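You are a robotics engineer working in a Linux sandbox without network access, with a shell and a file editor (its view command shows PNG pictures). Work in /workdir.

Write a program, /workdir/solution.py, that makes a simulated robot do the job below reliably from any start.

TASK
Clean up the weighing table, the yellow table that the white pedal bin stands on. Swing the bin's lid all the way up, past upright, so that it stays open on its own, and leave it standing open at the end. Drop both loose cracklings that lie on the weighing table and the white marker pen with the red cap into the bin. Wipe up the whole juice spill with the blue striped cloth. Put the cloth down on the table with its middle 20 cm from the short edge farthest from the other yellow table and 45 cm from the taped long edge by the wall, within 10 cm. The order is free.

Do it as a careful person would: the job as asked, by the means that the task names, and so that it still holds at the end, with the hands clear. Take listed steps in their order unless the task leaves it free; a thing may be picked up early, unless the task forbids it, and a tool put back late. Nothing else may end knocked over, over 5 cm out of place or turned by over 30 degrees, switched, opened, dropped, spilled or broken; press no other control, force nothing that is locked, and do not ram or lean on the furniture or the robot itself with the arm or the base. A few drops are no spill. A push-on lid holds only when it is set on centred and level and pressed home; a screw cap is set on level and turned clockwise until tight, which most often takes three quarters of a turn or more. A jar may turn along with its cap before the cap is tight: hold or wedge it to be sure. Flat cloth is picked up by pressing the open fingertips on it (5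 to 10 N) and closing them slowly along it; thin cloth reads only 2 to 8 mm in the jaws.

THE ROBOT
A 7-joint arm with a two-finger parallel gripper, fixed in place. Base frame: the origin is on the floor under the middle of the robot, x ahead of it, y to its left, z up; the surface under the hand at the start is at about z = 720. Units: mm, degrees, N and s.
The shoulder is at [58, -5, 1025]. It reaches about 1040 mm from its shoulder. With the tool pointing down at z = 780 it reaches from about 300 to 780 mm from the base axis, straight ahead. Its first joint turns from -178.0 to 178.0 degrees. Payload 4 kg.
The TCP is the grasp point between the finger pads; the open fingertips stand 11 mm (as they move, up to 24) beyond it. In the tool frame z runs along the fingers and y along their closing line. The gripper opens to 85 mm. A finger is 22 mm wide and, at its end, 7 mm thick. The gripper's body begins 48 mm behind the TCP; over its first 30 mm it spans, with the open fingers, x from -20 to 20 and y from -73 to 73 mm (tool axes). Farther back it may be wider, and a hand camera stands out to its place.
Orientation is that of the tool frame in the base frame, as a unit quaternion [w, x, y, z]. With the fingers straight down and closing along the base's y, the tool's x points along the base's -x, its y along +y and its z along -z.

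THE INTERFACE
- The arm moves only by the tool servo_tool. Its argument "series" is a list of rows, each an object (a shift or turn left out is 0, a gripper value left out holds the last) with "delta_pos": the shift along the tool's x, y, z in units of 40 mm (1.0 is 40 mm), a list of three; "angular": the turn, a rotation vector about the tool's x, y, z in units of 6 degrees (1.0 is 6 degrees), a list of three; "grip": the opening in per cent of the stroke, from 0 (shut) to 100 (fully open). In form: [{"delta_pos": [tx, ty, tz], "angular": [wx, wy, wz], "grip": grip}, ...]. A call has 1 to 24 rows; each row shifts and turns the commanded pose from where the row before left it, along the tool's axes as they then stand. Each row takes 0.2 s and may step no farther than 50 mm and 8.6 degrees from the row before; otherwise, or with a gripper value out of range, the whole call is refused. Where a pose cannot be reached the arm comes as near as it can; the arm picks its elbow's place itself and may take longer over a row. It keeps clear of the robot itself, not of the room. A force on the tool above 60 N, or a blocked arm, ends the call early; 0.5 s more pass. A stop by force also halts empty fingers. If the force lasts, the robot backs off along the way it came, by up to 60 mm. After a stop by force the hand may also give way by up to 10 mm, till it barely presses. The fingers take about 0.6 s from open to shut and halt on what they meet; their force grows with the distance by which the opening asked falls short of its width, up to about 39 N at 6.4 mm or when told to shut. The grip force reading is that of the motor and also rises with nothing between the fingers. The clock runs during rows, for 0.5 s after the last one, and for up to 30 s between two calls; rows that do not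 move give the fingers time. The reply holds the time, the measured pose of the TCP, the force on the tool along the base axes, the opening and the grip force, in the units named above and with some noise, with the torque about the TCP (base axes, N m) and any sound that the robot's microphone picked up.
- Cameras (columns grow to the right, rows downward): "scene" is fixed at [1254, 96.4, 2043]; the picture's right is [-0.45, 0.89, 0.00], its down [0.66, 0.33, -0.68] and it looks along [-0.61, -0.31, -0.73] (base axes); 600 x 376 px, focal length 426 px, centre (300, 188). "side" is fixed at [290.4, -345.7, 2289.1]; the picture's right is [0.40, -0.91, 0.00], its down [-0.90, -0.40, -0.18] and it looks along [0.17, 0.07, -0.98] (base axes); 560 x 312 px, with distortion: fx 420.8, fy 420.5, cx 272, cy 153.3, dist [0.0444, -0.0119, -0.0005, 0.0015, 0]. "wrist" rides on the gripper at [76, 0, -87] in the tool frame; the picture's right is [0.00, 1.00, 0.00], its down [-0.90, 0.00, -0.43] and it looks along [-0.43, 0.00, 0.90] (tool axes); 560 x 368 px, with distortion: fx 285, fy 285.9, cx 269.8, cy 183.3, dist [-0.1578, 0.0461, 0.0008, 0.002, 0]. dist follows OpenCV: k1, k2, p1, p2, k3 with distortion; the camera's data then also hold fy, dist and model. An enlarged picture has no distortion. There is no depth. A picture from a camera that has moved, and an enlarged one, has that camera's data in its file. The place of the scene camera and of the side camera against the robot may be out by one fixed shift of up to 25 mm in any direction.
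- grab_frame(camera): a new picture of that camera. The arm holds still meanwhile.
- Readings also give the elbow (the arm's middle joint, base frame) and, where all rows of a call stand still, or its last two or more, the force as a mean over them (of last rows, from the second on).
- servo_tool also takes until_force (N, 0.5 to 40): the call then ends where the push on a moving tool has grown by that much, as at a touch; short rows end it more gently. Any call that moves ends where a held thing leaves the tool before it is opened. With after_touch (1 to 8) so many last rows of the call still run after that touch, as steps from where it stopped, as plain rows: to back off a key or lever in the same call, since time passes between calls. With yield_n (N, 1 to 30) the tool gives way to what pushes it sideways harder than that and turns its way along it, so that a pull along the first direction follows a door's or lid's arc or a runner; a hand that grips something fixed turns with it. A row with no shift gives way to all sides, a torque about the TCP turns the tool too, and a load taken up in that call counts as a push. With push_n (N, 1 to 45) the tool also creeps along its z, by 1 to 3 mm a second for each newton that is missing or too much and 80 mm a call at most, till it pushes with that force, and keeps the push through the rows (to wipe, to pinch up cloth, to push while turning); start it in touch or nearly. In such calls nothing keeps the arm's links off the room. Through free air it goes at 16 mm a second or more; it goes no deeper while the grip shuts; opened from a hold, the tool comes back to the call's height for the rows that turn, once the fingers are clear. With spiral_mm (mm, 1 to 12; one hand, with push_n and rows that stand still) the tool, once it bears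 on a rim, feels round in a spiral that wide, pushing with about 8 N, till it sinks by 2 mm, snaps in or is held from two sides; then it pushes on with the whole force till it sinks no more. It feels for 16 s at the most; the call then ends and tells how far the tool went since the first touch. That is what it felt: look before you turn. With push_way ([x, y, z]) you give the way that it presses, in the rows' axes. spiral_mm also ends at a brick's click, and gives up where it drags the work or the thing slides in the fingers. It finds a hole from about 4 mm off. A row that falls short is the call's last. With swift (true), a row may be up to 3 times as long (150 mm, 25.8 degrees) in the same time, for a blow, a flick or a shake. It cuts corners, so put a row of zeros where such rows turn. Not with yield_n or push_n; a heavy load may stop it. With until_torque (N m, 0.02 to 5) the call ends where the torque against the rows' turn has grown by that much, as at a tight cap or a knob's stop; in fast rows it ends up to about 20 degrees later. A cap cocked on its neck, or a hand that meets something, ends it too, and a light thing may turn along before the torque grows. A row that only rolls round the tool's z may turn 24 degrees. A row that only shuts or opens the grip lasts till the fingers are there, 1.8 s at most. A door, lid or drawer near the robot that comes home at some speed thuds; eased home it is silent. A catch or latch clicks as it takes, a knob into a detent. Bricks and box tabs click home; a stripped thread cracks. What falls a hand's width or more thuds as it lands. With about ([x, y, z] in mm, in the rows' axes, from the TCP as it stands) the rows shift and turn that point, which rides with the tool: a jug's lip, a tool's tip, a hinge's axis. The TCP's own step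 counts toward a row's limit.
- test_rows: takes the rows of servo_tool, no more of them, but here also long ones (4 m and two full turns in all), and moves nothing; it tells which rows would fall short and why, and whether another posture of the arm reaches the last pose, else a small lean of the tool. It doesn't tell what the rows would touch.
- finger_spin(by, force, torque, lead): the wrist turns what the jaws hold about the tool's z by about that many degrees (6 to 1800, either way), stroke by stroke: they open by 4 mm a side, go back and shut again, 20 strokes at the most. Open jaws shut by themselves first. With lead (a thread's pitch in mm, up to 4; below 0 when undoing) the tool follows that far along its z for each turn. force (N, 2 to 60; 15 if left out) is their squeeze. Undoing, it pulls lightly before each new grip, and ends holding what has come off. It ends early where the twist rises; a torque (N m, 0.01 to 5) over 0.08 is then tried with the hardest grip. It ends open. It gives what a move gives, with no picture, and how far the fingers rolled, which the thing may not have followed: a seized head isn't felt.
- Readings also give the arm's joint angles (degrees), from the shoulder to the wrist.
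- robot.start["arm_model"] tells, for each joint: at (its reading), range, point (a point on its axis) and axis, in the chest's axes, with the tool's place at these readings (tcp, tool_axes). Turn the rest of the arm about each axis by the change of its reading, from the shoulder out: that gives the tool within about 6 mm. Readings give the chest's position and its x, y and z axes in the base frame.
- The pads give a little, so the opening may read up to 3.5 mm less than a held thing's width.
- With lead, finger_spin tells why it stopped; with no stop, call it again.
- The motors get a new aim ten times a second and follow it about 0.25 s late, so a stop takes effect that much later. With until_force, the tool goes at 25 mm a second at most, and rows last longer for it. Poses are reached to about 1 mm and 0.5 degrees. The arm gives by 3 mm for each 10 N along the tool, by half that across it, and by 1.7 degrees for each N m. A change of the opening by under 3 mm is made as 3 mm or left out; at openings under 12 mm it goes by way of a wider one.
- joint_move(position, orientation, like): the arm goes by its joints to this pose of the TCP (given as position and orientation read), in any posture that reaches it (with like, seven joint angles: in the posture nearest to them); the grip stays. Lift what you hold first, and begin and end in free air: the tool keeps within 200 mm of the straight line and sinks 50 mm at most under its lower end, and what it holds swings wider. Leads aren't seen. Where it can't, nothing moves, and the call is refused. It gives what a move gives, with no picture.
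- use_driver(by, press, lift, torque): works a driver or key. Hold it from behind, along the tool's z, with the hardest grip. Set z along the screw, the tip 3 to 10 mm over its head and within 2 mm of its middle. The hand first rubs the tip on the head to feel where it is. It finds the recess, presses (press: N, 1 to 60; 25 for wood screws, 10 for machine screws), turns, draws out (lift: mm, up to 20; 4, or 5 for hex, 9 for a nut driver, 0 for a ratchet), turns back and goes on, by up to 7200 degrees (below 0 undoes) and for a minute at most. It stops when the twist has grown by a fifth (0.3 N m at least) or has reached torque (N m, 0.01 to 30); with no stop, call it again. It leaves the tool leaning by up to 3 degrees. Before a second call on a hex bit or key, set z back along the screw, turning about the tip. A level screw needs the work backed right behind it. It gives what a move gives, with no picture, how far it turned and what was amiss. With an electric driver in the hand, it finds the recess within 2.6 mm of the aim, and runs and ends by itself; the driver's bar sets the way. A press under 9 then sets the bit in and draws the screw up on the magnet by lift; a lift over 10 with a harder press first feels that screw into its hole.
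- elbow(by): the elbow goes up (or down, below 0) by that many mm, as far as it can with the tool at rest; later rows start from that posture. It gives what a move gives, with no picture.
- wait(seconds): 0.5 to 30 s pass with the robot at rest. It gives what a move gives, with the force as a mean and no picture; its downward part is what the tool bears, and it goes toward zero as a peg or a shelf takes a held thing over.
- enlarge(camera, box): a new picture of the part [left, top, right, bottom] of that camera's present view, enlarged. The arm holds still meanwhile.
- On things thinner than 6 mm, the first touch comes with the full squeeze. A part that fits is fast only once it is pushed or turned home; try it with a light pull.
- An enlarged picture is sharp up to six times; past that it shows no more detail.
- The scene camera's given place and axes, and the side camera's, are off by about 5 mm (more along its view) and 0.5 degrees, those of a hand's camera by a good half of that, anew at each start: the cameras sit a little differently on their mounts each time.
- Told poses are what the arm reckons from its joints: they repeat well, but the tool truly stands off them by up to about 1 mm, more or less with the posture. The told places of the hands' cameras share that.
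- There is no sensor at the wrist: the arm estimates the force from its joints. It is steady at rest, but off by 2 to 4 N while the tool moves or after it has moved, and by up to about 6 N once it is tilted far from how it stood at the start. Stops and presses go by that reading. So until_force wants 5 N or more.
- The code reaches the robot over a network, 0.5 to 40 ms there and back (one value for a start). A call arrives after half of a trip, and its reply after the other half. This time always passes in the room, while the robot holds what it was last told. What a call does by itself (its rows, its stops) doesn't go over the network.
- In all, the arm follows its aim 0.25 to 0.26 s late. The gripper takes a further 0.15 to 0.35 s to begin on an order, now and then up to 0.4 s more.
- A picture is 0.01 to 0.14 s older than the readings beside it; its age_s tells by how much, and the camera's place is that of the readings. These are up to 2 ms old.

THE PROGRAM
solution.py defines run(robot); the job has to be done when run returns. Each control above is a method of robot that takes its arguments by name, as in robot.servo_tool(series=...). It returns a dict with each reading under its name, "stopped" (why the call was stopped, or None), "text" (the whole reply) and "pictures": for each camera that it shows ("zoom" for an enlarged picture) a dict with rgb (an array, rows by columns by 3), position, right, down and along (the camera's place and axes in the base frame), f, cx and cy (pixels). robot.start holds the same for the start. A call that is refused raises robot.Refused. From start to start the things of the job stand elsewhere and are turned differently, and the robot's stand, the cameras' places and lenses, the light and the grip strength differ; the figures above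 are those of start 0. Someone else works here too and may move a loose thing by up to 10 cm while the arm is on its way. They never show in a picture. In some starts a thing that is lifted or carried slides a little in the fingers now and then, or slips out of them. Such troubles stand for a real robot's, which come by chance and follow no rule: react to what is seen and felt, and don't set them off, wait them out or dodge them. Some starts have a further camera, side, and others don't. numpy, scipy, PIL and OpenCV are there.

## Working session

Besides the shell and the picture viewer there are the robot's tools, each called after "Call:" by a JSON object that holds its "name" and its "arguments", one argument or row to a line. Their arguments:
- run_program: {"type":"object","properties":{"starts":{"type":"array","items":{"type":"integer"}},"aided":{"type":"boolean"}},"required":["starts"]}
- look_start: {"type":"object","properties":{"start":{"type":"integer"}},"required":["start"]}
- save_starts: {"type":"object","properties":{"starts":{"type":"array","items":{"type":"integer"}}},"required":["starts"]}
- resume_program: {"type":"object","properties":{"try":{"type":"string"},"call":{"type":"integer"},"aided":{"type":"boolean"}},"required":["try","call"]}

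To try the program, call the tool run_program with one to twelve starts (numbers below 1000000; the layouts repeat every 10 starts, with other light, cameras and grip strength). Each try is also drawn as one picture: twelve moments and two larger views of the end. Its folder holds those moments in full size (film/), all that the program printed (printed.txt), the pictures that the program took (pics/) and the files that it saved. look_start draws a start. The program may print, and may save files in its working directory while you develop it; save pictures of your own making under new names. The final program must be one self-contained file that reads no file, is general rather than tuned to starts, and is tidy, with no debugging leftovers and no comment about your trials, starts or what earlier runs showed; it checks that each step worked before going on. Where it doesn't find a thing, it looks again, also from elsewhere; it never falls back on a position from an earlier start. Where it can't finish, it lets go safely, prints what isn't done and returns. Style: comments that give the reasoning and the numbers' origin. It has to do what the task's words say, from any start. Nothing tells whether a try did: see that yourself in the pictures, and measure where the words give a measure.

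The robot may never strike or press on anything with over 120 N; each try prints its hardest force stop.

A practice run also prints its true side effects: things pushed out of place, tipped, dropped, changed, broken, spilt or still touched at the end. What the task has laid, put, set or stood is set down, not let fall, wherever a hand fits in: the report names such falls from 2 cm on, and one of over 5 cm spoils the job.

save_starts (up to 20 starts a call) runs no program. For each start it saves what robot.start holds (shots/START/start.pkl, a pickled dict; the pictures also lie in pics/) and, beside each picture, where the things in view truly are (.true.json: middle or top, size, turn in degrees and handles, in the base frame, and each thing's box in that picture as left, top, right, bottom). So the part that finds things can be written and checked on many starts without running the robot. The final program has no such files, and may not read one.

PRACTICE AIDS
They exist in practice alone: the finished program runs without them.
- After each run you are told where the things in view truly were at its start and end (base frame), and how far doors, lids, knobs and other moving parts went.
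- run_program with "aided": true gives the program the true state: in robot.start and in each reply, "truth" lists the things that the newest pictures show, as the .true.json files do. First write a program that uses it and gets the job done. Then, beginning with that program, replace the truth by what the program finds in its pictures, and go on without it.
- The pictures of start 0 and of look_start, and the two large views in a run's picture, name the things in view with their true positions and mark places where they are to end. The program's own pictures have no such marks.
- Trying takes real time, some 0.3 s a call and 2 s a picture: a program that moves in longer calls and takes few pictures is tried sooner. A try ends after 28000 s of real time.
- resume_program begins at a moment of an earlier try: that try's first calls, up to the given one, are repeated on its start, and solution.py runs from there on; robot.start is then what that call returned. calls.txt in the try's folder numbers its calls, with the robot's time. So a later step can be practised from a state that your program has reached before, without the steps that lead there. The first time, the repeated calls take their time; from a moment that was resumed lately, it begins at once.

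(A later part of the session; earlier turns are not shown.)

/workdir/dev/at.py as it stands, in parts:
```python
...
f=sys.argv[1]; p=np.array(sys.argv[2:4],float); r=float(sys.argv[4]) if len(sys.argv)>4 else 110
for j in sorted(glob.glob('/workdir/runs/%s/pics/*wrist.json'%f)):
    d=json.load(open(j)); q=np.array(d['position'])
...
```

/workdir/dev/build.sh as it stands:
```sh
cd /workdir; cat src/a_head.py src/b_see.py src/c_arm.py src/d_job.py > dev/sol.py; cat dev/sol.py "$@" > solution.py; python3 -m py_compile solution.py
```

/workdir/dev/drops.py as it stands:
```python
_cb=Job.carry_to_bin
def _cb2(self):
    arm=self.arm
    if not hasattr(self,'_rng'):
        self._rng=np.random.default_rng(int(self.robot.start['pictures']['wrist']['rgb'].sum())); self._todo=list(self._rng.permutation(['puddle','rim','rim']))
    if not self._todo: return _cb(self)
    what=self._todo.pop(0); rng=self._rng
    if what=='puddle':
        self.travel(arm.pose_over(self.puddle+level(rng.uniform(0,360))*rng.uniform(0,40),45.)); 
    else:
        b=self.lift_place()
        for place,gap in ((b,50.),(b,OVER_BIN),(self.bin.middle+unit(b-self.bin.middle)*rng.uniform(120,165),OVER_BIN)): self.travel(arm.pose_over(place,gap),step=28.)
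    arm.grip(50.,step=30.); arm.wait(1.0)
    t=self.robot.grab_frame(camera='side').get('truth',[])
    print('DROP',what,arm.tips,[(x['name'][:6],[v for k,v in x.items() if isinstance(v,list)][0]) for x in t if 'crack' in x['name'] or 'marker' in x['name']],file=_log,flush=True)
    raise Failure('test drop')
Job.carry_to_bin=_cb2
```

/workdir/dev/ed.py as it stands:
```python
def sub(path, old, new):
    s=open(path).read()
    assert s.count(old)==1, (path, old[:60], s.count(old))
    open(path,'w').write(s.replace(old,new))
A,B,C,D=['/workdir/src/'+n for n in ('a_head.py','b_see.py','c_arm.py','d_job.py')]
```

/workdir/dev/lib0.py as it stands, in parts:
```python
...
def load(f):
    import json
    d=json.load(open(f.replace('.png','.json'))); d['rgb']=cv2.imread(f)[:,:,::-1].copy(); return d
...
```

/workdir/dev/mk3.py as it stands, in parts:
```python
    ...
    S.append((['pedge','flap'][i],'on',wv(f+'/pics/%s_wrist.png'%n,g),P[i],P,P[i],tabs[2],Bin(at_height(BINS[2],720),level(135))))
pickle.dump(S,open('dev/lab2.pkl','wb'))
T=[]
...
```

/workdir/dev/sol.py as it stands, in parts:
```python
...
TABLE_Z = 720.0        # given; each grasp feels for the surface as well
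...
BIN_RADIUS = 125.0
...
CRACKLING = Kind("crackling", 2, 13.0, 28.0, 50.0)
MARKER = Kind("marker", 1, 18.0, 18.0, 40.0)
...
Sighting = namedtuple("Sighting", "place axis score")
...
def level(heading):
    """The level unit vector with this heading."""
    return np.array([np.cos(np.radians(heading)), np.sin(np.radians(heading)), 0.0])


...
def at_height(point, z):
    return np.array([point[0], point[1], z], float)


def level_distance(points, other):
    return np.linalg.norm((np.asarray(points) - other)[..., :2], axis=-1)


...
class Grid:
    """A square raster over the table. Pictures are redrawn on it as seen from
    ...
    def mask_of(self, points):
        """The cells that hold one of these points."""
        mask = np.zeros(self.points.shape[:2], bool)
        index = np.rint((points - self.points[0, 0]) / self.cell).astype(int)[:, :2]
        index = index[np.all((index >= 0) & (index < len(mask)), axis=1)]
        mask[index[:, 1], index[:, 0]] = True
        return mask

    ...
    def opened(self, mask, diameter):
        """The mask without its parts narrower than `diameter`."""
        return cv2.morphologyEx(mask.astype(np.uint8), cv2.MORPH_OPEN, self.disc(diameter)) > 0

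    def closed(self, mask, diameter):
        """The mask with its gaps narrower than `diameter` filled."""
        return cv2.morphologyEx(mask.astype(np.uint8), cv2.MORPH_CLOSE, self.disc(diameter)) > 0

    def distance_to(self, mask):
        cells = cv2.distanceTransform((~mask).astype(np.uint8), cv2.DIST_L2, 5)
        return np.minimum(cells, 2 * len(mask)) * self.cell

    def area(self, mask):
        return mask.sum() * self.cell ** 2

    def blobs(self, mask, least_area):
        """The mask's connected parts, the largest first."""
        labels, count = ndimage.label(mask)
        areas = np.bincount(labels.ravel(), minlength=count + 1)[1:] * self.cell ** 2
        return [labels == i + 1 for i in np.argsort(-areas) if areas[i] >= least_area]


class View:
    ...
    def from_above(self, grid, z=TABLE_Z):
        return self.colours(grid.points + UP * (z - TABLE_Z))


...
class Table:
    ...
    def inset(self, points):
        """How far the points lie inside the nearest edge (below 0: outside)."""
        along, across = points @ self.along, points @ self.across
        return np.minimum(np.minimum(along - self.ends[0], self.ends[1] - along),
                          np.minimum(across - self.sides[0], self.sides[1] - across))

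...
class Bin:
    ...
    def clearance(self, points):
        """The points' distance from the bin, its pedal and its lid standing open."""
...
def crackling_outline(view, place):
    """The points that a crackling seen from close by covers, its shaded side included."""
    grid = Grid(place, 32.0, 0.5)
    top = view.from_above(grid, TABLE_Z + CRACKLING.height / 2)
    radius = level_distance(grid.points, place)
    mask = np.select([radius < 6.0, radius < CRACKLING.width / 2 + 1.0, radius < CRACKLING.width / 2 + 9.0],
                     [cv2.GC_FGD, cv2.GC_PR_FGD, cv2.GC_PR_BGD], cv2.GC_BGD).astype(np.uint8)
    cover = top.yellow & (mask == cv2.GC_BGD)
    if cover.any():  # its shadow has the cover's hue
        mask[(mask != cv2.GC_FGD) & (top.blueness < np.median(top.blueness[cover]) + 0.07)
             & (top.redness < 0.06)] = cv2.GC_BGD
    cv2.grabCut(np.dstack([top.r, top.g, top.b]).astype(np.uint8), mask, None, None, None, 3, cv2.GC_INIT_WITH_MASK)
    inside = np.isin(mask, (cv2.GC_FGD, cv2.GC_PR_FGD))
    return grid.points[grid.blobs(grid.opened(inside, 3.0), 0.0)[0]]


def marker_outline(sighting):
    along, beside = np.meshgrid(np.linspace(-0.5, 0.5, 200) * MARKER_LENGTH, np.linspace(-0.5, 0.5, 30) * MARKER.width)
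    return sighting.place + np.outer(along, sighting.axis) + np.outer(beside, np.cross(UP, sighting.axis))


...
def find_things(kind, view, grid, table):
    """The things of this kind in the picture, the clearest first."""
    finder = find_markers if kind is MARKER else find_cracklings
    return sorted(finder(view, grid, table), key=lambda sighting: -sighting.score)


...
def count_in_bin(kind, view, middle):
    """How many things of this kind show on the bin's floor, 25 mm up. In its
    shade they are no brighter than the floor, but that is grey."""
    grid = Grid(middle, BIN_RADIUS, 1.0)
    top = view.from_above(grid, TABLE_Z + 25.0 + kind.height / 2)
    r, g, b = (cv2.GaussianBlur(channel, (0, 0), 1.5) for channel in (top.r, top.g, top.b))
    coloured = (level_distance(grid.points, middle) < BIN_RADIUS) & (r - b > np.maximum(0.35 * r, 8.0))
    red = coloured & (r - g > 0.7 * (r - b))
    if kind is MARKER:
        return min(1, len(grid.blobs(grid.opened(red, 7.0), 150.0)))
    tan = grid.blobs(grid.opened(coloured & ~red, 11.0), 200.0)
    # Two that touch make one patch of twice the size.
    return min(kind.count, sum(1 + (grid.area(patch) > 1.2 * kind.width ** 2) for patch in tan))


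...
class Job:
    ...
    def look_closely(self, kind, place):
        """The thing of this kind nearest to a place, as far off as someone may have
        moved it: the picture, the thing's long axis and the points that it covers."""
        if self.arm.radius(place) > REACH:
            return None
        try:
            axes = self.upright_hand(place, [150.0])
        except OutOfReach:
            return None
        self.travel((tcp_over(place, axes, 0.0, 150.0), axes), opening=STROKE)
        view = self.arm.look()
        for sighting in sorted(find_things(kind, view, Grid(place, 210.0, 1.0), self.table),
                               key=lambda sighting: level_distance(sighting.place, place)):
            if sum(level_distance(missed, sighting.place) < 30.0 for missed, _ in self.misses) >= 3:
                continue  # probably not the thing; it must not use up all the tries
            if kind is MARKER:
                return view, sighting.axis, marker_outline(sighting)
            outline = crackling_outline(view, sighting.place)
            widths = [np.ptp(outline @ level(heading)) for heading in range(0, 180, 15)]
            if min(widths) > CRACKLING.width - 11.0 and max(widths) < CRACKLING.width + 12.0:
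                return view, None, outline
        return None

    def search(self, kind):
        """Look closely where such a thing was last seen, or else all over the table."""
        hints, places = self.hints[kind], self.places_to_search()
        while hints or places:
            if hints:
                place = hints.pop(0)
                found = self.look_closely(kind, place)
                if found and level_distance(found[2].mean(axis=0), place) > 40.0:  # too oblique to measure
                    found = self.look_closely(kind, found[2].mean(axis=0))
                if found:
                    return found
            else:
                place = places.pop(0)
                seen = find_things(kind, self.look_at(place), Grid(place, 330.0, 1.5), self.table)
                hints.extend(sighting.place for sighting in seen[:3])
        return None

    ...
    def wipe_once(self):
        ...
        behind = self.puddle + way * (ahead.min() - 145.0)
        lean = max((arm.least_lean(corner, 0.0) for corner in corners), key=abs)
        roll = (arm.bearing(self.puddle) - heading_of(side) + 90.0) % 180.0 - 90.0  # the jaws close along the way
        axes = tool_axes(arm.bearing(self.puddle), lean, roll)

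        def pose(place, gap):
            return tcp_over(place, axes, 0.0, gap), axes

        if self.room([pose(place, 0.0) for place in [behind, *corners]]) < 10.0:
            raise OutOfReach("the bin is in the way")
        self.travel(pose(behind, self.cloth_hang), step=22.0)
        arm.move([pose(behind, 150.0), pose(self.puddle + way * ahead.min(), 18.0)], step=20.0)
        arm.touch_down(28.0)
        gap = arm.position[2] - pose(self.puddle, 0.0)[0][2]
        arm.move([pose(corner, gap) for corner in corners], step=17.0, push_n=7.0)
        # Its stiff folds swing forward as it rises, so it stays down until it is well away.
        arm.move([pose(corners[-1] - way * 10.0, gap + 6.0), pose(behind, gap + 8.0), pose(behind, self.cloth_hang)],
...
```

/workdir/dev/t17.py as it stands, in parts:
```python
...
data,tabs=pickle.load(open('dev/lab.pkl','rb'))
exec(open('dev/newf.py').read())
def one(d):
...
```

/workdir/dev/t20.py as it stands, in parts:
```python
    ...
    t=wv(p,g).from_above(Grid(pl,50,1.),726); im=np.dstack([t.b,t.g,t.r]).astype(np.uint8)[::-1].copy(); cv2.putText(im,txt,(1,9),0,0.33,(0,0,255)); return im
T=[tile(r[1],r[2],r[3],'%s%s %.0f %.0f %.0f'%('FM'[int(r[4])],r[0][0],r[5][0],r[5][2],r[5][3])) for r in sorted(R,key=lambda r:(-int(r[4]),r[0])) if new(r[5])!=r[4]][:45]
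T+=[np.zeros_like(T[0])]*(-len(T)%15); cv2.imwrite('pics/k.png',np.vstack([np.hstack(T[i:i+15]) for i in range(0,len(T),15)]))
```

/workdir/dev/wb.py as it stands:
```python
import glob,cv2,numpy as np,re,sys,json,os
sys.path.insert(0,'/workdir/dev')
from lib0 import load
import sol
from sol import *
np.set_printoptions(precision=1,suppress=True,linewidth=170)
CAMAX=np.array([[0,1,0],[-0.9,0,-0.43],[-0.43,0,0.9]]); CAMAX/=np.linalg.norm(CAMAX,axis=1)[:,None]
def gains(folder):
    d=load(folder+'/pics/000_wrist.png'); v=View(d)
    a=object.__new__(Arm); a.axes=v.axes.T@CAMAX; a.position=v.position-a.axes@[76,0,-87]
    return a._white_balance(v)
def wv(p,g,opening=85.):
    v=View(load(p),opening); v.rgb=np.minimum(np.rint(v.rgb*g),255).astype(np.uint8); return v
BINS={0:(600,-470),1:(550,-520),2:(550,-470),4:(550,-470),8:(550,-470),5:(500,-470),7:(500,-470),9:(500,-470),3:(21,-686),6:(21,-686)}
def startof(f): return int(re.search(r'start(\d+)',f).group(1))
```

View /workdir/pics/k.png

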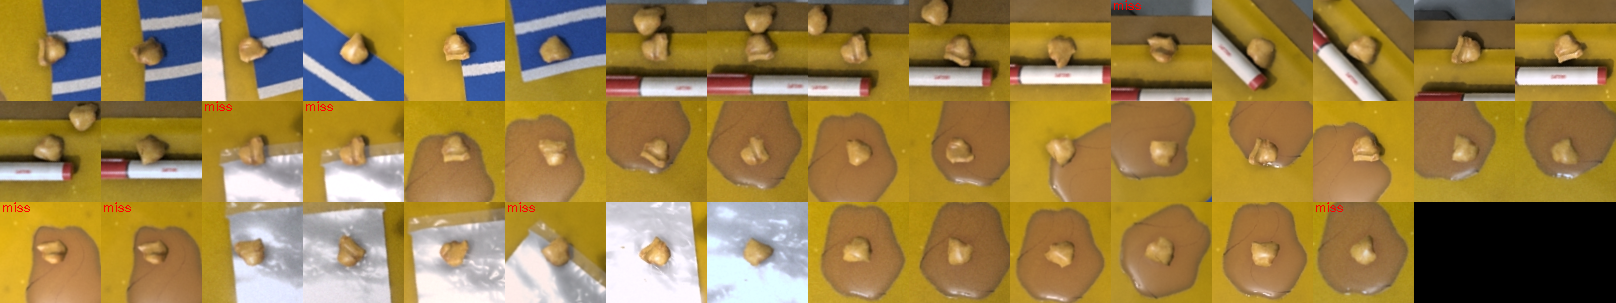

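```bash
cd /workdir && cat > dev/newf.py <<'E'
def newf(view, grid, table):
    top = view.from_above(grid, TABLE_Z + CRACKLING.height / 2)
    disc = grid.disc(19.0).astype(np.float32)
    def mean(image):
        return cv2.filter2D(image.astype(np.float32), -1, disc / disc.sum())
    crust = top.warm & (top.blueness > 0.22) & (top.blueness < 0.65) & (top.redness > 0.06) & (top.redness < 0.35)
    shade = cv2.GaussianBlur(np.log(top.r + 5.0), (0, 0), 1.0 / grid.cell)
    dy, dx = np.gradient(shade, grid.cell)
    xx, xy, yy = mean(dx * dx), mean(dx * dy), mean(dy * dy)
    relief = np.sqrt(np.maximum((xx + yy) / 2 - np.hypot((xx - yy) / 2, xy), 0))
    core = (mean(crust) > 0.92) & (relief > 0.012) & (grid.distance_to(~top.shown) > 20.0) & (table.inset(grid.points) > 10.0)
    return [Sighting(grid.points[blob].mean(axis=0), None, float(np.median(relief[blob]))) for blob in grid.blobs(core, 8.0)]
E
cat > dev/t23.py <<'E'
from wb import *
import pickle
from multiprocessing import Pool
cv2.setNumThreads(1)
S=[s for s in pickle.load(open('dev/lab2.pkl','rb')) if (s[1]=='wide')==('wide' in sys.argv)]
exec(open('dev/newf.py').read())
def one(i):
    what,how,v,p,pts,pl,t,b=S[i]; grid=Grid(p,330,1.5) if how=='wide' else Grid(p,210,1.); out=[]
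    for fn in (find_cracklings,newf):
        ss=[s for s in fn(v,grid,t) if b.clearance(s.place)>5]
        out.append(([s for s in ss if level_distance(s.place,pl)<12],[s for s in ss if min(level_distance(s.place,q) for q in pts)>20]))
    return out
R=Pool(2).map(one,range(len(S)))
for j,n in enumerate(('old','new')):
    h=np.array([max([s.score for s in r[j][0]],default=0) for r in R]); fp=np.array([s.score for r in R for s in r[j][1]]+[0])
    print(n,'n',len(h),'miss',(h==0).sum(),np.percentile(h[h>0],[0,5,50])*100,'fp',len(fp)-1,np.percentile(fp,[50,90,100])*100)
print('both miss',sum(not r[0][0] and not r[1][0] for r in R))
def tile(i,pl,txt):
    t=S[i][2].from_above(Grid(pl,40,1.),726); im=np.dstack([t.b,t.g,t.r]).astype(np.uint8)[::-1].copy(); cv2.putText(im,txt,(1,9),0,0.33,(0,0,255)); return im
T=[tile(i,S[i][5],'M%d'%len(r[0][0])) for i,r in enumerate(R) if not r[1][0]][:19]
F=sorted([(i,s) for i,r in enumerate(R) for s in r[1][1]],key=lambda x:-x[1].score)
T+=[tile(i,s.place,'%.1f'%(100*s.score)) for i,s in F[::len(F)//38+1]]
T+=[np.zeros_like(T[0])]*(-len(T)%19); cv2.imwrite('pics/k.png',np.vstack([np.hstack(T[i:i+19]) for i in range(0,len(T),19)]))
E
python3 dev/t23.py
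```

```text
old n 189 miss 13 [ 2.4  3.2 17.9] fp 11 [ 7.   9.3 16.2]
new n 189 miss 25 [1.7 1.9 2.6] fp 266 [1.5 2.6 3.8]
both miss 4
```

View /workdir/pics/k.png

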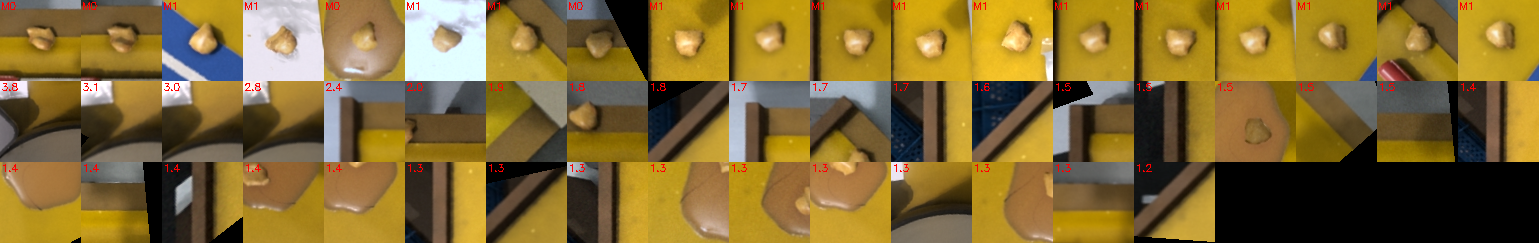

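```bash
cd /workdir && cat > dev/newf.py <<'E'
def newf(view, grid, table):
    top = view.from_above(grid, TABLE_Z + CRACKLING.height / 2)
    disc = grid.disc(19.0).astype(np.float32)
    def mean(image):
        return cv2.filter2D(image.astype(np.float32), -1, disc / disc.sum())
    crust = grid.closed(grid.opened(top.warm & (top.blueness > 0.22) & (top.redness > 0.06) & (top.redness < 0.35), 3.0), 7.0)
    shade = cv2.GaussianBlur(np.log(top.r + 0.1*top.light), (0, 0), 1.0 / grid.cell)
    dy, dx = np.gradient(shade, grid.cell)
    xx, xy, yy = mean(dx * dx), mean(dx * dy), mean(dy * dy)
    relief = np.sqrt(np.maximum((xx + yy) / 2 - np.hypot((xx - yy) / 2, xy), 0))
    core = (mean(crust) > 0.92) & (relief > 0.015) & (grid.distance_to(~top.shown) > 20.0) & (table.inset(grid.points) > 0.0) & (mean(top.r)>0.35*top.light) & (mean(top.blueness)<0.6)
    return [Sighting(grid.points[blob].mean(axis=0), None, float(np.median(relief[blob]))) for blob in grid.blobs(grid.closed(core,7.), 15.0)]
E
python3 dev/t23.py wide;python3 dev/t23.py
```

```text
old n 42 miss 3 [ 5.4  6.9 17.7] fp 5 [4.4 8.7 8.9]
new n 42 miss 5 [1.5 1.6 1.8] fp 50 [2.  2.4 2.7]
both miss 0
old n 189 miss 13 [ 2.4  3.2 17.9] fp 11 [ 7.   9.3 16.2]
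new n 189 miss 13 [1.7 1.9 2.3] fp 252 [2.3 2.9 4.2]
both miss 2
```

View /workdir/pics/k.png

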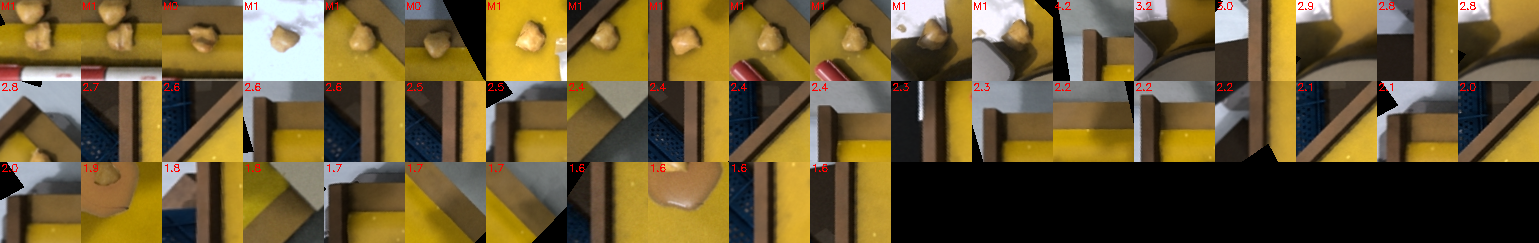

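```bash
cd /workdir && cat > dev/t24.py <<'E'
from wb import *
import pickle
from multiprocessing import Pool
cv2.setNumThreads(1)
S=[s for s in pickle.load(open('dev/lab2.pkl','rb')) if s[1]=='on']
def feat(v,seed):
    o=crackling_outline(v,seed); w=[np.ptp(o@level(h)) for h in range(0,180,15)]
    grid=Grid(seed,32.,1.); top=v.from_above(grid,726.5); inner=grid.distance_to(~grid.closed(grid.mask_of(o),3))>3
    if inner.sum()<10: return o,[0]*5
    dy,dx=np.gradient(cv2.GaussianBlur(np.log(top.r+5),(0,0),1.))
    rel=np.sqrt(max(np.linalg.eigvalsh(np.cov(dx[inner],dy[inner]))[0],0))
    return o,[min(w),max(w),1000*rel,100*np.median(top.blueness[inner]),100*np.median(top.redness[inner])]
def one(i):
    what,how,v,p,pts,pl,t,b=S[i]; rng=np.random.default_rng(i); out=[]
    seed=pl+level(rng.uniform(0,360))*rng.uniform(1,6); o,f=feat(v,seed); out.append((i,1,seed,o,f+[level_distance(o.mean(0),pl)]))
    grid=Grid(p,210,1.); top=v.from_above(grid,726.5)
    m=grid.opened(top.warm&~top.yellow&~top.red,7)&(t.inset(grid.points)>0)&(grid.distance_to(~top.shown)>33)&(b.clearance(grid.points)>5)
    for q in pts: m&=level_distance(grid.points,q)>35
    c=grid.points[m]
    for k in range(4 if len(c) else 0):
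        seed=c[rng.integers(len(c))]; o,f=feat(v,seed); out.append((i,0,seed,o,f+[0]))
    return out
R=sum(Pool(2).map(one,range(len(S))),[])
print('minw maxw relief blue red err')
for k in (1,0):
    F=np.array([r[4] for r in R if r[1]==k]); print(k,len(F),*np.percentile(F,[0,5,50,95,100],axis=0).T)
ok0=lambda f:f[0]>17 and f[1]<40
ok=lambda f:f[0]>15 and f[1]<44 and f[2]>9 and f[3]<60 and 8<f[4]<35
for fn in (ok0,ok): print([(k,sum(fn(r[4]) for r in R if r[1]==k)) for k in (1,0)])
def tile(r):
    g=Grid(r[2],40,1.); t=S[r[0]][2].from_above(g,726); im=np.dstack([t.b,t.g,t.r]).astype(np.uint8).copy()
    c,_=cv2.findContours(g.mask_of(r[3]).astype(np.uint8),0,1); cv2.drawContours(im,c,-1,(0,255,0))
    cv2.putText(im,'%s %.0f %.0f %.0f'%('FM'[r[1]],*r[4][2:5]),(1,9),0,0.33,(0,0,255)); return im
T=[tile(r) for r in R if r[1] and not (ok(r[4]) and ok0(r[4]))][:19]+[tile(r) for r in R if not r[1] and ok(r[4])][:38]
T+=[np.zeros_like(T[0])]*(-len(T)%19); cv2.imwrite('pics/k.png',np.vstack([np.hstack(T[i:i+19]) for i in range(0,len(T),19)]))
E
python3 dev/t24.py
```

```text
minw maxw relief blue red err
1 147 [18.5 22.7 24.7 26.8 33.8] [26.3 27.1 30.2 34.6 41. ] [12.1 15.5 21.7 41.8 48.4] [37.2 38.4 41.6 50.2 54.4] [ 9.1 12.1 14.3 20.  27.2] [0.3 0.8 2.3 4.9 7.2]
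0 588 [11. 11. 14. 27. 35.] [11.7 11.7 34.5 45.7 45.9] [ 0.4  1.4  5.8 16.8 74.9] [  7.1  23.2  44.3  67.6 108.7] [-622.2    3.2   22.2   31.7   55.1] [0. 0. 0. 0. 0.]
[(1, np.int64(146)), (0, np.int64(44))]
[(1, np.int64(147)), (0, np.int64(17))]
```

View /workdir/pics/k.png

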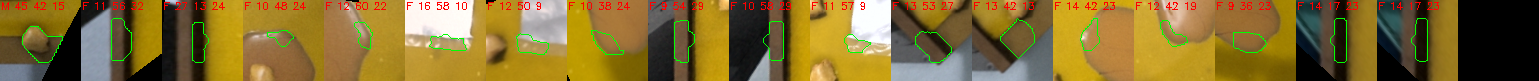

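```bash
cd /workdir && python3 - <<'E'
exec(open('dev/ed.py').read())
sub(B,'''    """The points that a crackling seen from close by covers, its shaded side included."""''',
'''    """The points that a crackling seen from close by covers, its shaded side
    included; None if what shows there has not its size or is flat."""''')
sub(B,'''    inside = np.isin(mask, (cv2.GC_FGD, cv2.GC_PR_FGD))
    return grid.points[grid.blobs(grid.opened(inside, 3.0), 0.0)[0]]
''','''    inside = grid.blobs(grid.opened(np.isin(mask, (cv2.GC_FGD, cv2.GC_PR_FGD)), 3.0), 0.0)[0]
    widths = [np.ptp(grid.points[inside] @ level(heading)) for heading in range(0, 180, 15)]
    if min(widths) < CRACKLING.width - 11.0 or max(widths) > CRACKLING.width + 13.0:
        return None
    # Over its facets the brightness changes by some 2 % a millimetre whichever way
    # one goes; over wood, film and juice by 0.6 % in their smoothest direction.
    core = grid.distance_to(~inside) > 3.0
    slopes = np.gradient(cv2.GaussianBlur(np.log(top.r + 5.0), (0, 0), 1.0 / grid.cell), grid.cell)
    relief = np.sqrt(np.abs(np.linalg.eigvalsh(np.cov([slope[core] for slope in slopes]))[0]))
    return grid.points[inside] if relief > 0.01 and (top.warm & ~top.red)[core].mean() > 0.7 else None
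''')
s=open(D).read()
a=s.index('        for sighting in sorted(find_things(kind, view, Grid(place, 210.0'); b=s.index('    def search(')
s=s[:a]+'''        sightings = find_things(kind, view, Grid(place, 210.0, 1.0), self.table)
        # Against juice or film a crackling can make a clearer spot from afar than from here.
        if kind is CRACKLING and all(level_distance(sighting.place, place) > 15.0 for sighting in sightings):
            sightings.append(Sighting(place, None, 0.0))
        for sighting in sorted(sightings, key=lambda sighting: level_distance(sighting.place, place)):
            if sum(level_distance(missed, sighting.place) < 30.0 for missed, _ in self.misses) >= 3:
                continue  # it must not use up the tries of the other things
            outline = marker_outline(sighting) if kind is MARKER else crackling_outline(view, sighting.place)
            if outline is not None:
                return view, sighting.axis, outline
        return None

'''+s[b:]
open(D,'w').write(s)
sub(B,'''    tan = grid.blobs(grid.opened(coloured & ~red, 11.0), 200.0)
    # Two that touch make one patch of twice the size.
    return min(kind.count, sum(1 + (grid.area(patch) > 1.2 * kind.width ** 2) for patch in tan))
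''','''    # A patch beyond the floor's edge is a reflection in the wall, and two
    # cracklings that touch make one patch of twice the size.
    return min(kind.count, sum(1 + (grid.area(patch) > 1.2 * kind.width ** 2)
                               for patch in grid.blobs(grid.opened(coloured & ~red, 11.0), 200.0)
                               if level_distance(grid.points[patch].mean(axis=0), middle) < BIN_RADIUS - 12.0))
''')
E
sh dev/build.sh; cat > dev/t25.py <<'E'
from wb import *
import pickle
from multiprocessing import Pool
cv2.setNumThreads(1)
S=[s for s in pickle.load(open('dev/lab2.pkl','rb')) if s[1]!='wide']
def one(i):
    what,how,v,p,pts,pl,t,b=S[i]; rng=np.random.default_rng(i); out=[]
    for r in (2,6,10,16,22):
        o=crackling_outline(v,pl+level(rng.uniform(0,360))*r); out.append((how+str(r),np.nan if o is None else level_distance(o.mean(0),pl)))
    grid=Grid(p,210,1.); top=v.from_above(grid,726.5)
    m=(t.inset(grid.points)>0)&(grid.distance_to(~top.shown)>33)
    for q in pts: m&=level_distance(grid.points,q)>35
    for name,c in (('any',grid.points[m]),('other',grid.points[m&~top.yellow]),('tan',grid.points[m&grid.opened(top.warm&~top.yellow,7)])):
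        for k in range(3 if len(c) else 0):
            o=crackling_outline(v,c[rng.integers(len(c))]); out.append((name,np.nan if o is None else 0))
    return out
R=sum(Pool(2).map(one,range(len(S))),[])
for k in sorted({r[0] for r in R}):
    e=np.array([r[1] for r in R if r[0]==k]); print(k,len(e),'pass',np.isfinite(e).sum(),np.nanpercentile(np.r_[e,0],[50,95,100]))
E
python3 dev/t25.py
cat > dev/t26.py <<'E'
from wb import *
T=[]
for f in sorted(glob.glob('runs/02[1-5]_*')+glob.glob('runs/016_*')):
    m=at_height(BINS[startof(f)%10],720); g=gains(f); last=None
    for j in sorted(glob.glob(f+'/pics/*wrist.json')):
        q=np.array(json.load(open(j))['position'])
        if level_distance(q,m)<60 and 1270<q[2]<1300: last=j
    if not last: continue
    v=wv(last[:-5]+'.png',g); grid=Grid(m,135,2.); t=v.from_above(grid,751); im=np.clip(np.dstack([t.b,t.g,t.r])*2,0,255).astype(np.uint8).copy()
    cv2.putText(im,'%s %d %d'%(f[6:].replace('start',''),count_in_bin(CRACKLING,v,m),count_in_bin(MARKER,v,m)),(1,9),0,0.35,(0,255,0)); T.append(im)
T=T[-33:]
T+=[np.zeros_like(T[0])]*(-len(T)%11); cv2.imwrite('pics/k.png',np.vstack([np.hstack(T[i:i+11]) for i in range(0,len(T),11)]))
E
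python3 dev/t26.py
```

```text
any 567 pass 4 [0. 0. 0.]
off10 42 pass 39 [2.3 5.3 7. ]
off16 42 pass 18 [ 8.9 17.2 22.7]
off2 42 pass 41 [1.8 3.3 4.2]
off22 42 pass 1 [ 8.9 16.9 17.8]
off6 42 pass 42 [1.9 3.1 3.5]
on10 147 pass 145 [2.7 5.6 9.8]
on16 147 pass 76 [ 7.7 12.4 25.3]
on2 147 pass 146 [2.3 5.2 7.5]
on22 147 pass 11 [15.5 23.1 26.8]
on6 147 pass 147 [ 2.2  5.4 12. ]
other 567 pass 6 [0. 0. 0.]
tan 567 pass 7 [0. 0. 0.]Traceback (most recent call last):
  File "/workdir/dev/t26.py", line 4, in <module>
    m=at_height(BINS[startof(f)%10],720); g=gains(f); last=None
                                            ~~~~~^^^
  File "/workdir/dev/wb.py", line 9, in gains
    d=load(folder+'/pics/000_wrist.png'); v=View(d)
  File "/workdir/dev/lib0.py", line 81, in load
    d=json.load(open(f.replace('.png','.json'))); d['rgb']=cv2.imread(f)[:,:,::-1].copy(); return d
                ~~~~^^^^^^^^^^^^^^^^^^^^^^^^^^^
FileNotFoundError: [Errno 2] No such file or directory: 'runs/024_start1001/pics/000_wrist.json'
```

View /workdir/pics/k.png

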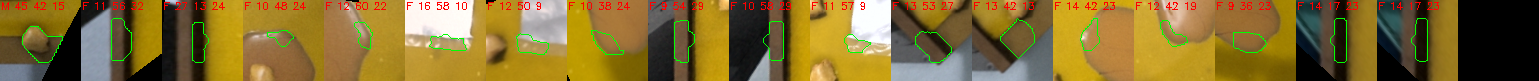

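```bash
cd /workdir && python3 - <<'E'
exec(open('dev/ed.py').read())
sub(D,'''all(level_distance(sighting.place, place) > 15.0 for''','''all(level_distance(sighting.place, place) > kind.width for''')
s=open('dev/t25.py').read()
s=s.replace("o=crackling_outline(v,c[rng.integers(len(c))]); out.append((name,np.nan if o is None else 0))","o=crackling_outline(v,c[rng.integers(len(c))]); out.append((name,np.nan if o is None else 0,i,o))")
s=s.replace("    e=np.array","    if 0: e=np.array")
s+='''
def tile(i,o):
    g=Grid(o.mean(0),40,1.); t=S[i][2].from_above(g,726); im=np.dstack([t.b,t.g,t.r]).astype(np.uint8).copy()
    c,_=cv2.findContours(g.mask_of(o).astype(np.uint8),0,1); cv2.drawContours(im,c,-1,(0,255,0)); return im
cv2.imwrite('pics/j.png',np.hstack([tile(r[2],r[3]) for r in R if len(r)>2 and r[3] is not None]))
'''
open('dev/t25.py','w').write(s)
E
sed -i 's/02\[1-5\]/02[1235]/' dev/t26.py; sh dev/build.sh; python3 dev/t25.py; python3 dev/t26.py
```

```text
(no output)
```

View /workdir/pics/k.png

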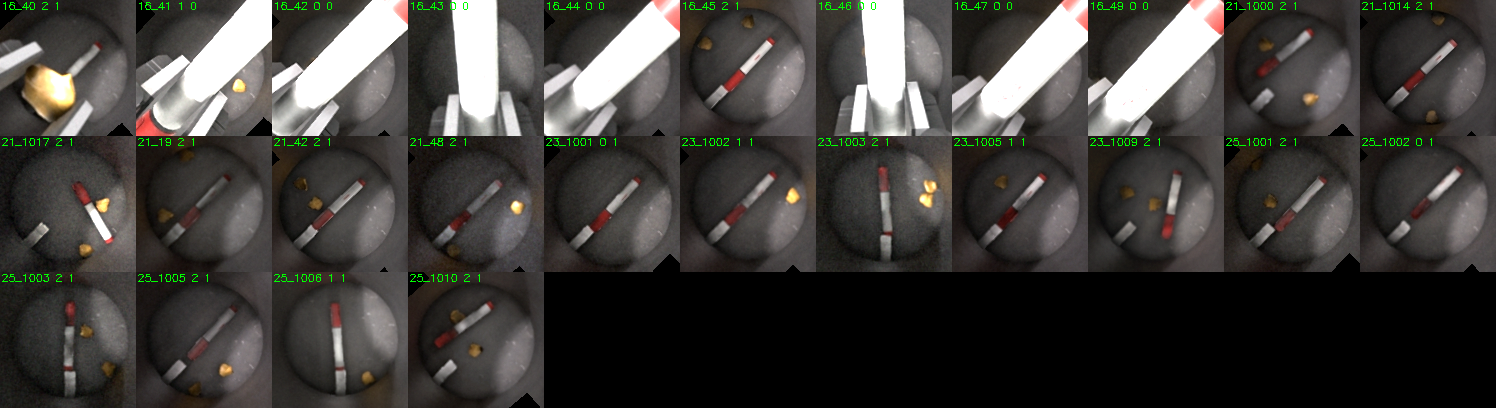

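View /workdir/pics/j.png

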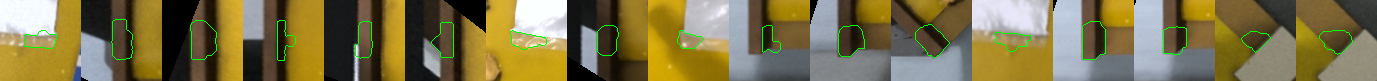

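```bash
cd /workdir && cat > dev/t27.py <<'E'
from wb import *
import pickle
from multiprocessing import Pool
cv2.setNumThreads(1)
S=[s for s in pickle.load(open('dev/lab2.pkl','rb')) if s[1]!='wide']
def ft(v,seed):
    o=crackling_outline(v,seed)
    if o is None: return None
    grid=Grid(seed,32.,.5); top=v.from_above(grid,726.5); ins=grid.mask_of(o); core=grid.distance_to(~ins)>3; w=[np.ptp(o@level(h)) for h in range(0,180,15)]
    return [100*np.percentile(top.r[core],90)/np.percentile(top.r,90),100*max(w)/min(w),grid.area(ins),100*np.median(top.blueness[core]),100*np.median(top.redness[core])]
def one(i):
    what,how,v,p,pts,pl,t,b=S[i]; rng=np.random.default_rng(i); out=[]
    for r in (2,6): out.append((1,ft(v,pl+level(rng.uniform(0,360))*r)))
    grid=Grid(p,210,1.); top=v.from_above(grid,726.5)
    m=(t.inset(grid.points)>0)&(grid.distance_to(~top.shown)>33)
    for q in pts: m&=level_distance(grid.points,q)>35
    c=grid.points[m&grid.opened(top.warm&~top.yellow,5)]
    for k in range(14 if len(c) else 0): out.append((0,ft(v,c[rng.integers(len(c))])))
    return out
R=sum(Pool(2).map(one,range(len(S))),[])
print('bright elong area blue red')
for k in (1,0):
    F=np.array([r[1] for r in R if r[0]==k and r[1]]); print(k,len(F),*np.percentile(F,[0,2,50,98,100],axis=0).T)
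print(F[np.argsort(-F[:,0])][:16].astype(int).tolist())
E
python3 dev/t27.py
```

```text
bright elong area blue red
1 375 [ 74.   81.9 114.7 132.7 137.9] [105.  110.4 120.6 144.3 151.2] [374.8 417.9 541.  712.8 794.2] [37.2 37.9 42.1 52.9 62.1] [10.2 11.5 14.4 26.4 27. ]
0 50 [ 21.8  24.7  62.5 125.  125.8] [115.7 116.9 163.2 217.6 228.9] [271.2 280.6 502.8 856.5 856.8] [36.4 36.4 55.7 69.1 69.9] [ 5.5  6.2 24.6 34.1 34.1]
[[125, 153, 404, 46, 18], [125, 131, 280, 69, 34], [116, 125, 341, 48, 18], [101, 182, 418, 54, 25], [100, 201, 463, 61, 24], [97, 193, 646, 45, 22], [96, 187, 562, 63, 11], [96, 137, 374, 50, 24], [95, 137, 505, 36, 24], [91, 118, 347, 62, 9], [88, 163, 552, 37, 25], [88, 150, 301, 69, 12], [88, 180, 383, 67, 10], [88, 188, 417, 60, 9], [87, 194, 438, 39, 24], [85, 162, 475, 43, 23]]
```

```bash
cd /workdir && python3 - <<'E'
exec(open('dev/ed.py').read())
sub(B,'''    included; None if what shows there has not its size or is flat."""''','''    included; None if what shows there is no bright, tan lump of its size."""''')
sub(B,'''max(widths) > CRACKLING.width + 13.0:''','''max(widths) > min(CRACKLING.width + 13.0, 1.7 * min(widths)):''')
sub(B,'''    return grid.points[inside] if relief > 0.01 and (top.warm & ~top.red)[core].mean() > 0.7 else None
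''','''    bright = np.percentile(top.r[core], 90) > 0.68 * np.percentile(top.r, 90)  # unlike the table's rim
    return grid.points[inside] if relief > 0.01 and bright and (top.warm & ~top.red)[core].mean() > 0.7 else None
''')
sub(D,'''for place in [behind, *corners]]) < 10.0''','''for place in [behind, *corners]], 0.0) < 10.0''')
E
sh dev/build.sh dev/trace.py dev/drops.py
```

```text
(no output)
```

Call:
{"name": "run_program", "arguments": {
  "starts": [1002,1015,1016,1018],
  "aided": true
}}

```text
start 1002: the program ran to its end; ended at 403 s after 219 calls; force stops 0; side effects: none; picture: runs/027_start1002/film.png
truly, at the start (base frame, mm): pedal bin lid middle [549.0, -469.0, 1083.0], turned to -0.0 degrees (shut 0.0, open 94.0); pork crackling middle [306.0, 132.0, 727.0], turned 3.0 degrees; pedal bin middle [550.0, -470.0, 892.0], turned -135.0 degrees; pork crackling middle [390.0, -109.0, 726.0], turned -170.0 degrees; marker pen middle [390.0, 170.0, 729.0], turned -180.0 degrees; dish cloth middle [649.0, -49.0, 721.0], its own corners [[825.0, -185.0, 721.0], [785.0, 116.0, 721.0], [483.0, 81.0, 721.0], [523.0, -219.0, 721.0]], 100% lying open; weighing table top [680.0, -300.0, 720.0], turned 90.0 degrees
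truly, at the end (base frame, mm): pedal bin lid middle [655.0, -575.0, 1194.0], turned to 94.0 degrees (shut 0.0, open 94.0); pork crackling middle [614.0, -394.0, 749.0], turned -55.0 degrees; pedal bin middle [550.0, -470.0, 892.0], turned -135.0 degrees; marker pen middle [554.0, -475.0, 754.0], turned 136.0 degrees; dish cloth middle [529.0, 16.0, 734.0], its own corners [[535.0, 33.0, 721.0], [577.0, 68.0, 721.0], [487.0, 88.0, 722.0], [484.0, 24.0, 721.0]], 18% lying open; weighing table top [680.0, -300.0, 720.0], turned 90.0 degrees
truly, parts that move: pedal bin lid turns from 0 (shut) to 94 (open) degrees: -0 at the start, -0 to 94 on the way, 94 at the end; pedal turns from 0 (shut) to 6 (open) degrees: -0 at the start, -0 to -0 on the way, -0 at the end
crackling: stopped in row 4: the held thing left the tool; the commanded pose is now the measured one
crackling: test drop
marker: test drop
Done.

start 1015: the program ran to its end; ended at 437 s after 245 calls; force stops 0; side effects: none; picture: runs/027_start1015/film.png
truly, at the start (base frame, mm): pedal bin lid middle [499.0, -469.0, 1083.0], turned to -0.0 degrees (shut 0.0, open 94.0); pork crackling middle [304.0, 79.0, 727.0], turned 3.0 degrees; pedal bin middle [500.0, -470.0, 892.0], turned -135.0 degrees; pork crackling middle [276.0, -207.0, 726.0], turned -88.0 degrees; marker pen middle [340.0, 170.0, 729.0], turned -180.0 degrees; dish cloth middle [599.0, -49.0, 721.0], its own corners [[775.0, -185.0, 721.0], [735.0, 116.0, 721.0], [433.0, 81.0, 721.0], [473.0, -219.0, 721.0]], 100% lying open; weighing table top [630.0, -300.0, 720.0], turned 90.0 degrees
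truly, at the end (base frame, mm): pedal bin lid middle [605.0, -575.0, 1194.0], turned to 94.0 degrees (shut 0.0, open 94.0); pork crackling middle [542.0, -565.0, 750.0], turned 110.0 degrees; pedal bin middle [500.0, -470.0, 892.0], turned -135.0 degrees; pork crackling middle [407.0, -442.0, 749.0], turned -67.0 degrees; marker pen middle [499.0, -471.0, 754.0], turned 133.0 degrees; dish cloth middle [480.0, 83.0, 734.0], its own corners [[513.0, 18.0, 727.0], [504.0, 108.0, 721.0], [444.0, 107.0, 721.0], [478.0, 99.0, 723.0]], 19% lying open; weighing table top [630.0, -300.0, 720.0], turned 90.0 degrees
truly, parts that move: pedal bin lid turns from 0 (shut) to 94 (open) degrees: -0 at the start, -0 to 94 on the way, 94 at the end; pedal turns from 0 (shut) to 6 (open) degrees: -0 at the start, -0 to -0 on the way, -0 at the end
crackling: stopped in row 14: the held thing left the tool; the commanded pose is now the measured one
crackling: test drop
marker: test drop
crackling: stopped in row 2: the held thing left the tool; the commanded pose is now the measured one
Done.

start 1016: the program ran to its end; ended at 415 s after 224 calls; force stops 0; side effects: none; picture: runs/027_start1016/film.png
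truly, at the start (base frame, mm): pedal bin lid middle [21.0, -685.0, 1083.0], turned to -0.0 degrees (shut 0.0, open 94.0); pork crackling middle [316.0, -232.0, 727.0], turned -167.0 degrees; pedal bin middle [21.0, -686.0, 892.0], turned -180.0 degrees; pork crackling middle [140.0, -211.0, 726.0], turned -53.0 degrees; marker pen middle [361.0, -120.0, 729.0], turned 135.0 degrees; dish cloth middle [389.0, -458.0, 721.0], its own corners [[417.0, -678.0, 721.0], [602.0, -438.0, 721.0], [364.0, -249.0, 721.0], [180.0, -489.0, 721.0]], 100% lying open; weighing table top [233.0, -658.0, 720.0], turned 45.0 degrees
truly, at the end (base frame, mm): pedal bin lid middle [21.0, -834.0, 1194.0], turned to 94.0 degrees (shut 0.0, open 94.0); pork crackling middle [74.0, -702.0, 750.0], turned 100.0 degrees; pedal bin middle [21.0, -686.0, 892.0], turned 180.0 degrees; pork crackling middle [94.0, -659.0, 749.0], turned 120.0 degrees; dish cloth middle [359.0, -320.0, 734.0], its own corners [[352.0, -320.0, 722.0], [449.0, -317.0, 724.0], [344.0, -228.0, 721.0], [358.0, -266.0, 728.0]], 22% lying open; weighing table top [233.0, -658.0, 720.0], turned 45.0 degrees
truly, parts that move: pedal bin lid turns from 0 (shut) to 94 (open) degrees: -0 at the start, -0 to 94 on the way, 94 at the end; pedal turns from 0 (shut) to 6 (open) degrees: -0 at the start, -0 to -0 on the way, -0 at the end
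crackling: test drop
crackling: test drop
marker: test drop
Done.

start 1018: the program ran to its end; ended at 1165 s after 631 calls; force stops 0; side effects: none; picture: runs/027_start1018/film.png
truly, at the start (base frame, mm): pedal bin lid middle [549.0, -469.0, 1083.0], turned to -0.0 degrees (shut 0.0, open 94.0); pork crackling middle [470.0, 224.0, 727.0], turned -79.0 degrees; pedal bin middle [550.0, -470.0, 892.0], turned -135.0 degrees; pork crackling middle [416.0, 81.0, 726.0], turned -70.0 degrees; marker pen middle [390.0, 170.0, 729.0], turned -180.0 degrees; dish cloth middle [649.0, -49.0, 721.0], its own corners [[825.0, -185.0, 721.0], [785.0, 116.0, 721.0], [483.0, 81.0, 721.0], [523.0, -219.0, 721.0]], 100% lying open; weighing table top [680.0, -300.0, 720.0], turned 90.0 degrees
truly, at the end (base frame, mm): pedal bin lid middle [654.0, -579.0, 1194.0], turned to 94.0 degrees (shut 0.0, open 94.0); pork crackling middle [511.0, -387.0, 749.0], turned -40.0 degrees; pedal bin middle [549.0, -475.0, 892.0], turned -135.0 degrees; pork crackling middle [554.0, -343.0, 731.0], turned -176.0 degrees; dish cloth middle [522.0, 18.0, 736.0], its own corners [[573.0, 33.0, 721.0], [581.0, 103.0, 723.0], [393.0, -11.0, 729.0], [501.0, 29.0, 721.0]], 21% lying open; weighing table top [680.0, -300.0, 720.0], turned 90.0 degrees
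truly, parts that move: pedal bin lid turns from 0 (shut) to 94 (open) degrees: -0 at the start, -0 to 94 on the way, 94 at the end; pedal turns from 0 (shut) to 6 (open) degrees: -0 at the start, -0 to -0 on the way, -0 at the end
crackling: test drop
crackling: the fingers did not close on it
marker: test drop
crackling: test drop
crackling: stopped in row 3: the held thing left the tool; the commanded pose is now the measured one
crackling: the fingers did not close on it
crackling: stopped in row 3: the held thing left the tool; the commanded pose is now the measured one
crackling: stopped in row 3: the held thing left the tool; the commanded pose is now the measured one
crackling: stopped in row 3: the held thing left the tool; the commanded pose is now the measured one
crackling: stopped in row 4: the held thing left the tool; the commanded pose is now the measured one
crackling: stopped in row 3: the held thing left the tool; the commanded pose is now the measured one
crackling: stopped in row 3: the held thing left the tool; the commanded pose is now the measured one
crackling: the fingers did not close on it
crackling: it was found neither on the table nor in the bin
crackling: stopped in row 4: the held thing left the tool; the commanded pose is now the measured one
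crackling: stopped in row 3: the held thing left the tool; the commanded pose is now the measured one
crackling: stopped in row 4: the held thing left the tool; the commanded pose is now the measured one
crackling: stopped in row 3: the held thing left the tool; the commanded pose is now the measured one
crackling: stopped in row 4: the held thing left the tool; the commanded pose is now the measured one
crackling: stopped in row 3: the held thing left the tool; the commanded pose is now the measured one
crackling: the fingers did not close on it
crackling: the fingers did not close on it
crackling: the hand cannot get at it
crackling: it was found neither on the table nor in the bin
crackling: it was found neither on the table nor in the bin
Not done: 1 crackling not in the bin
```

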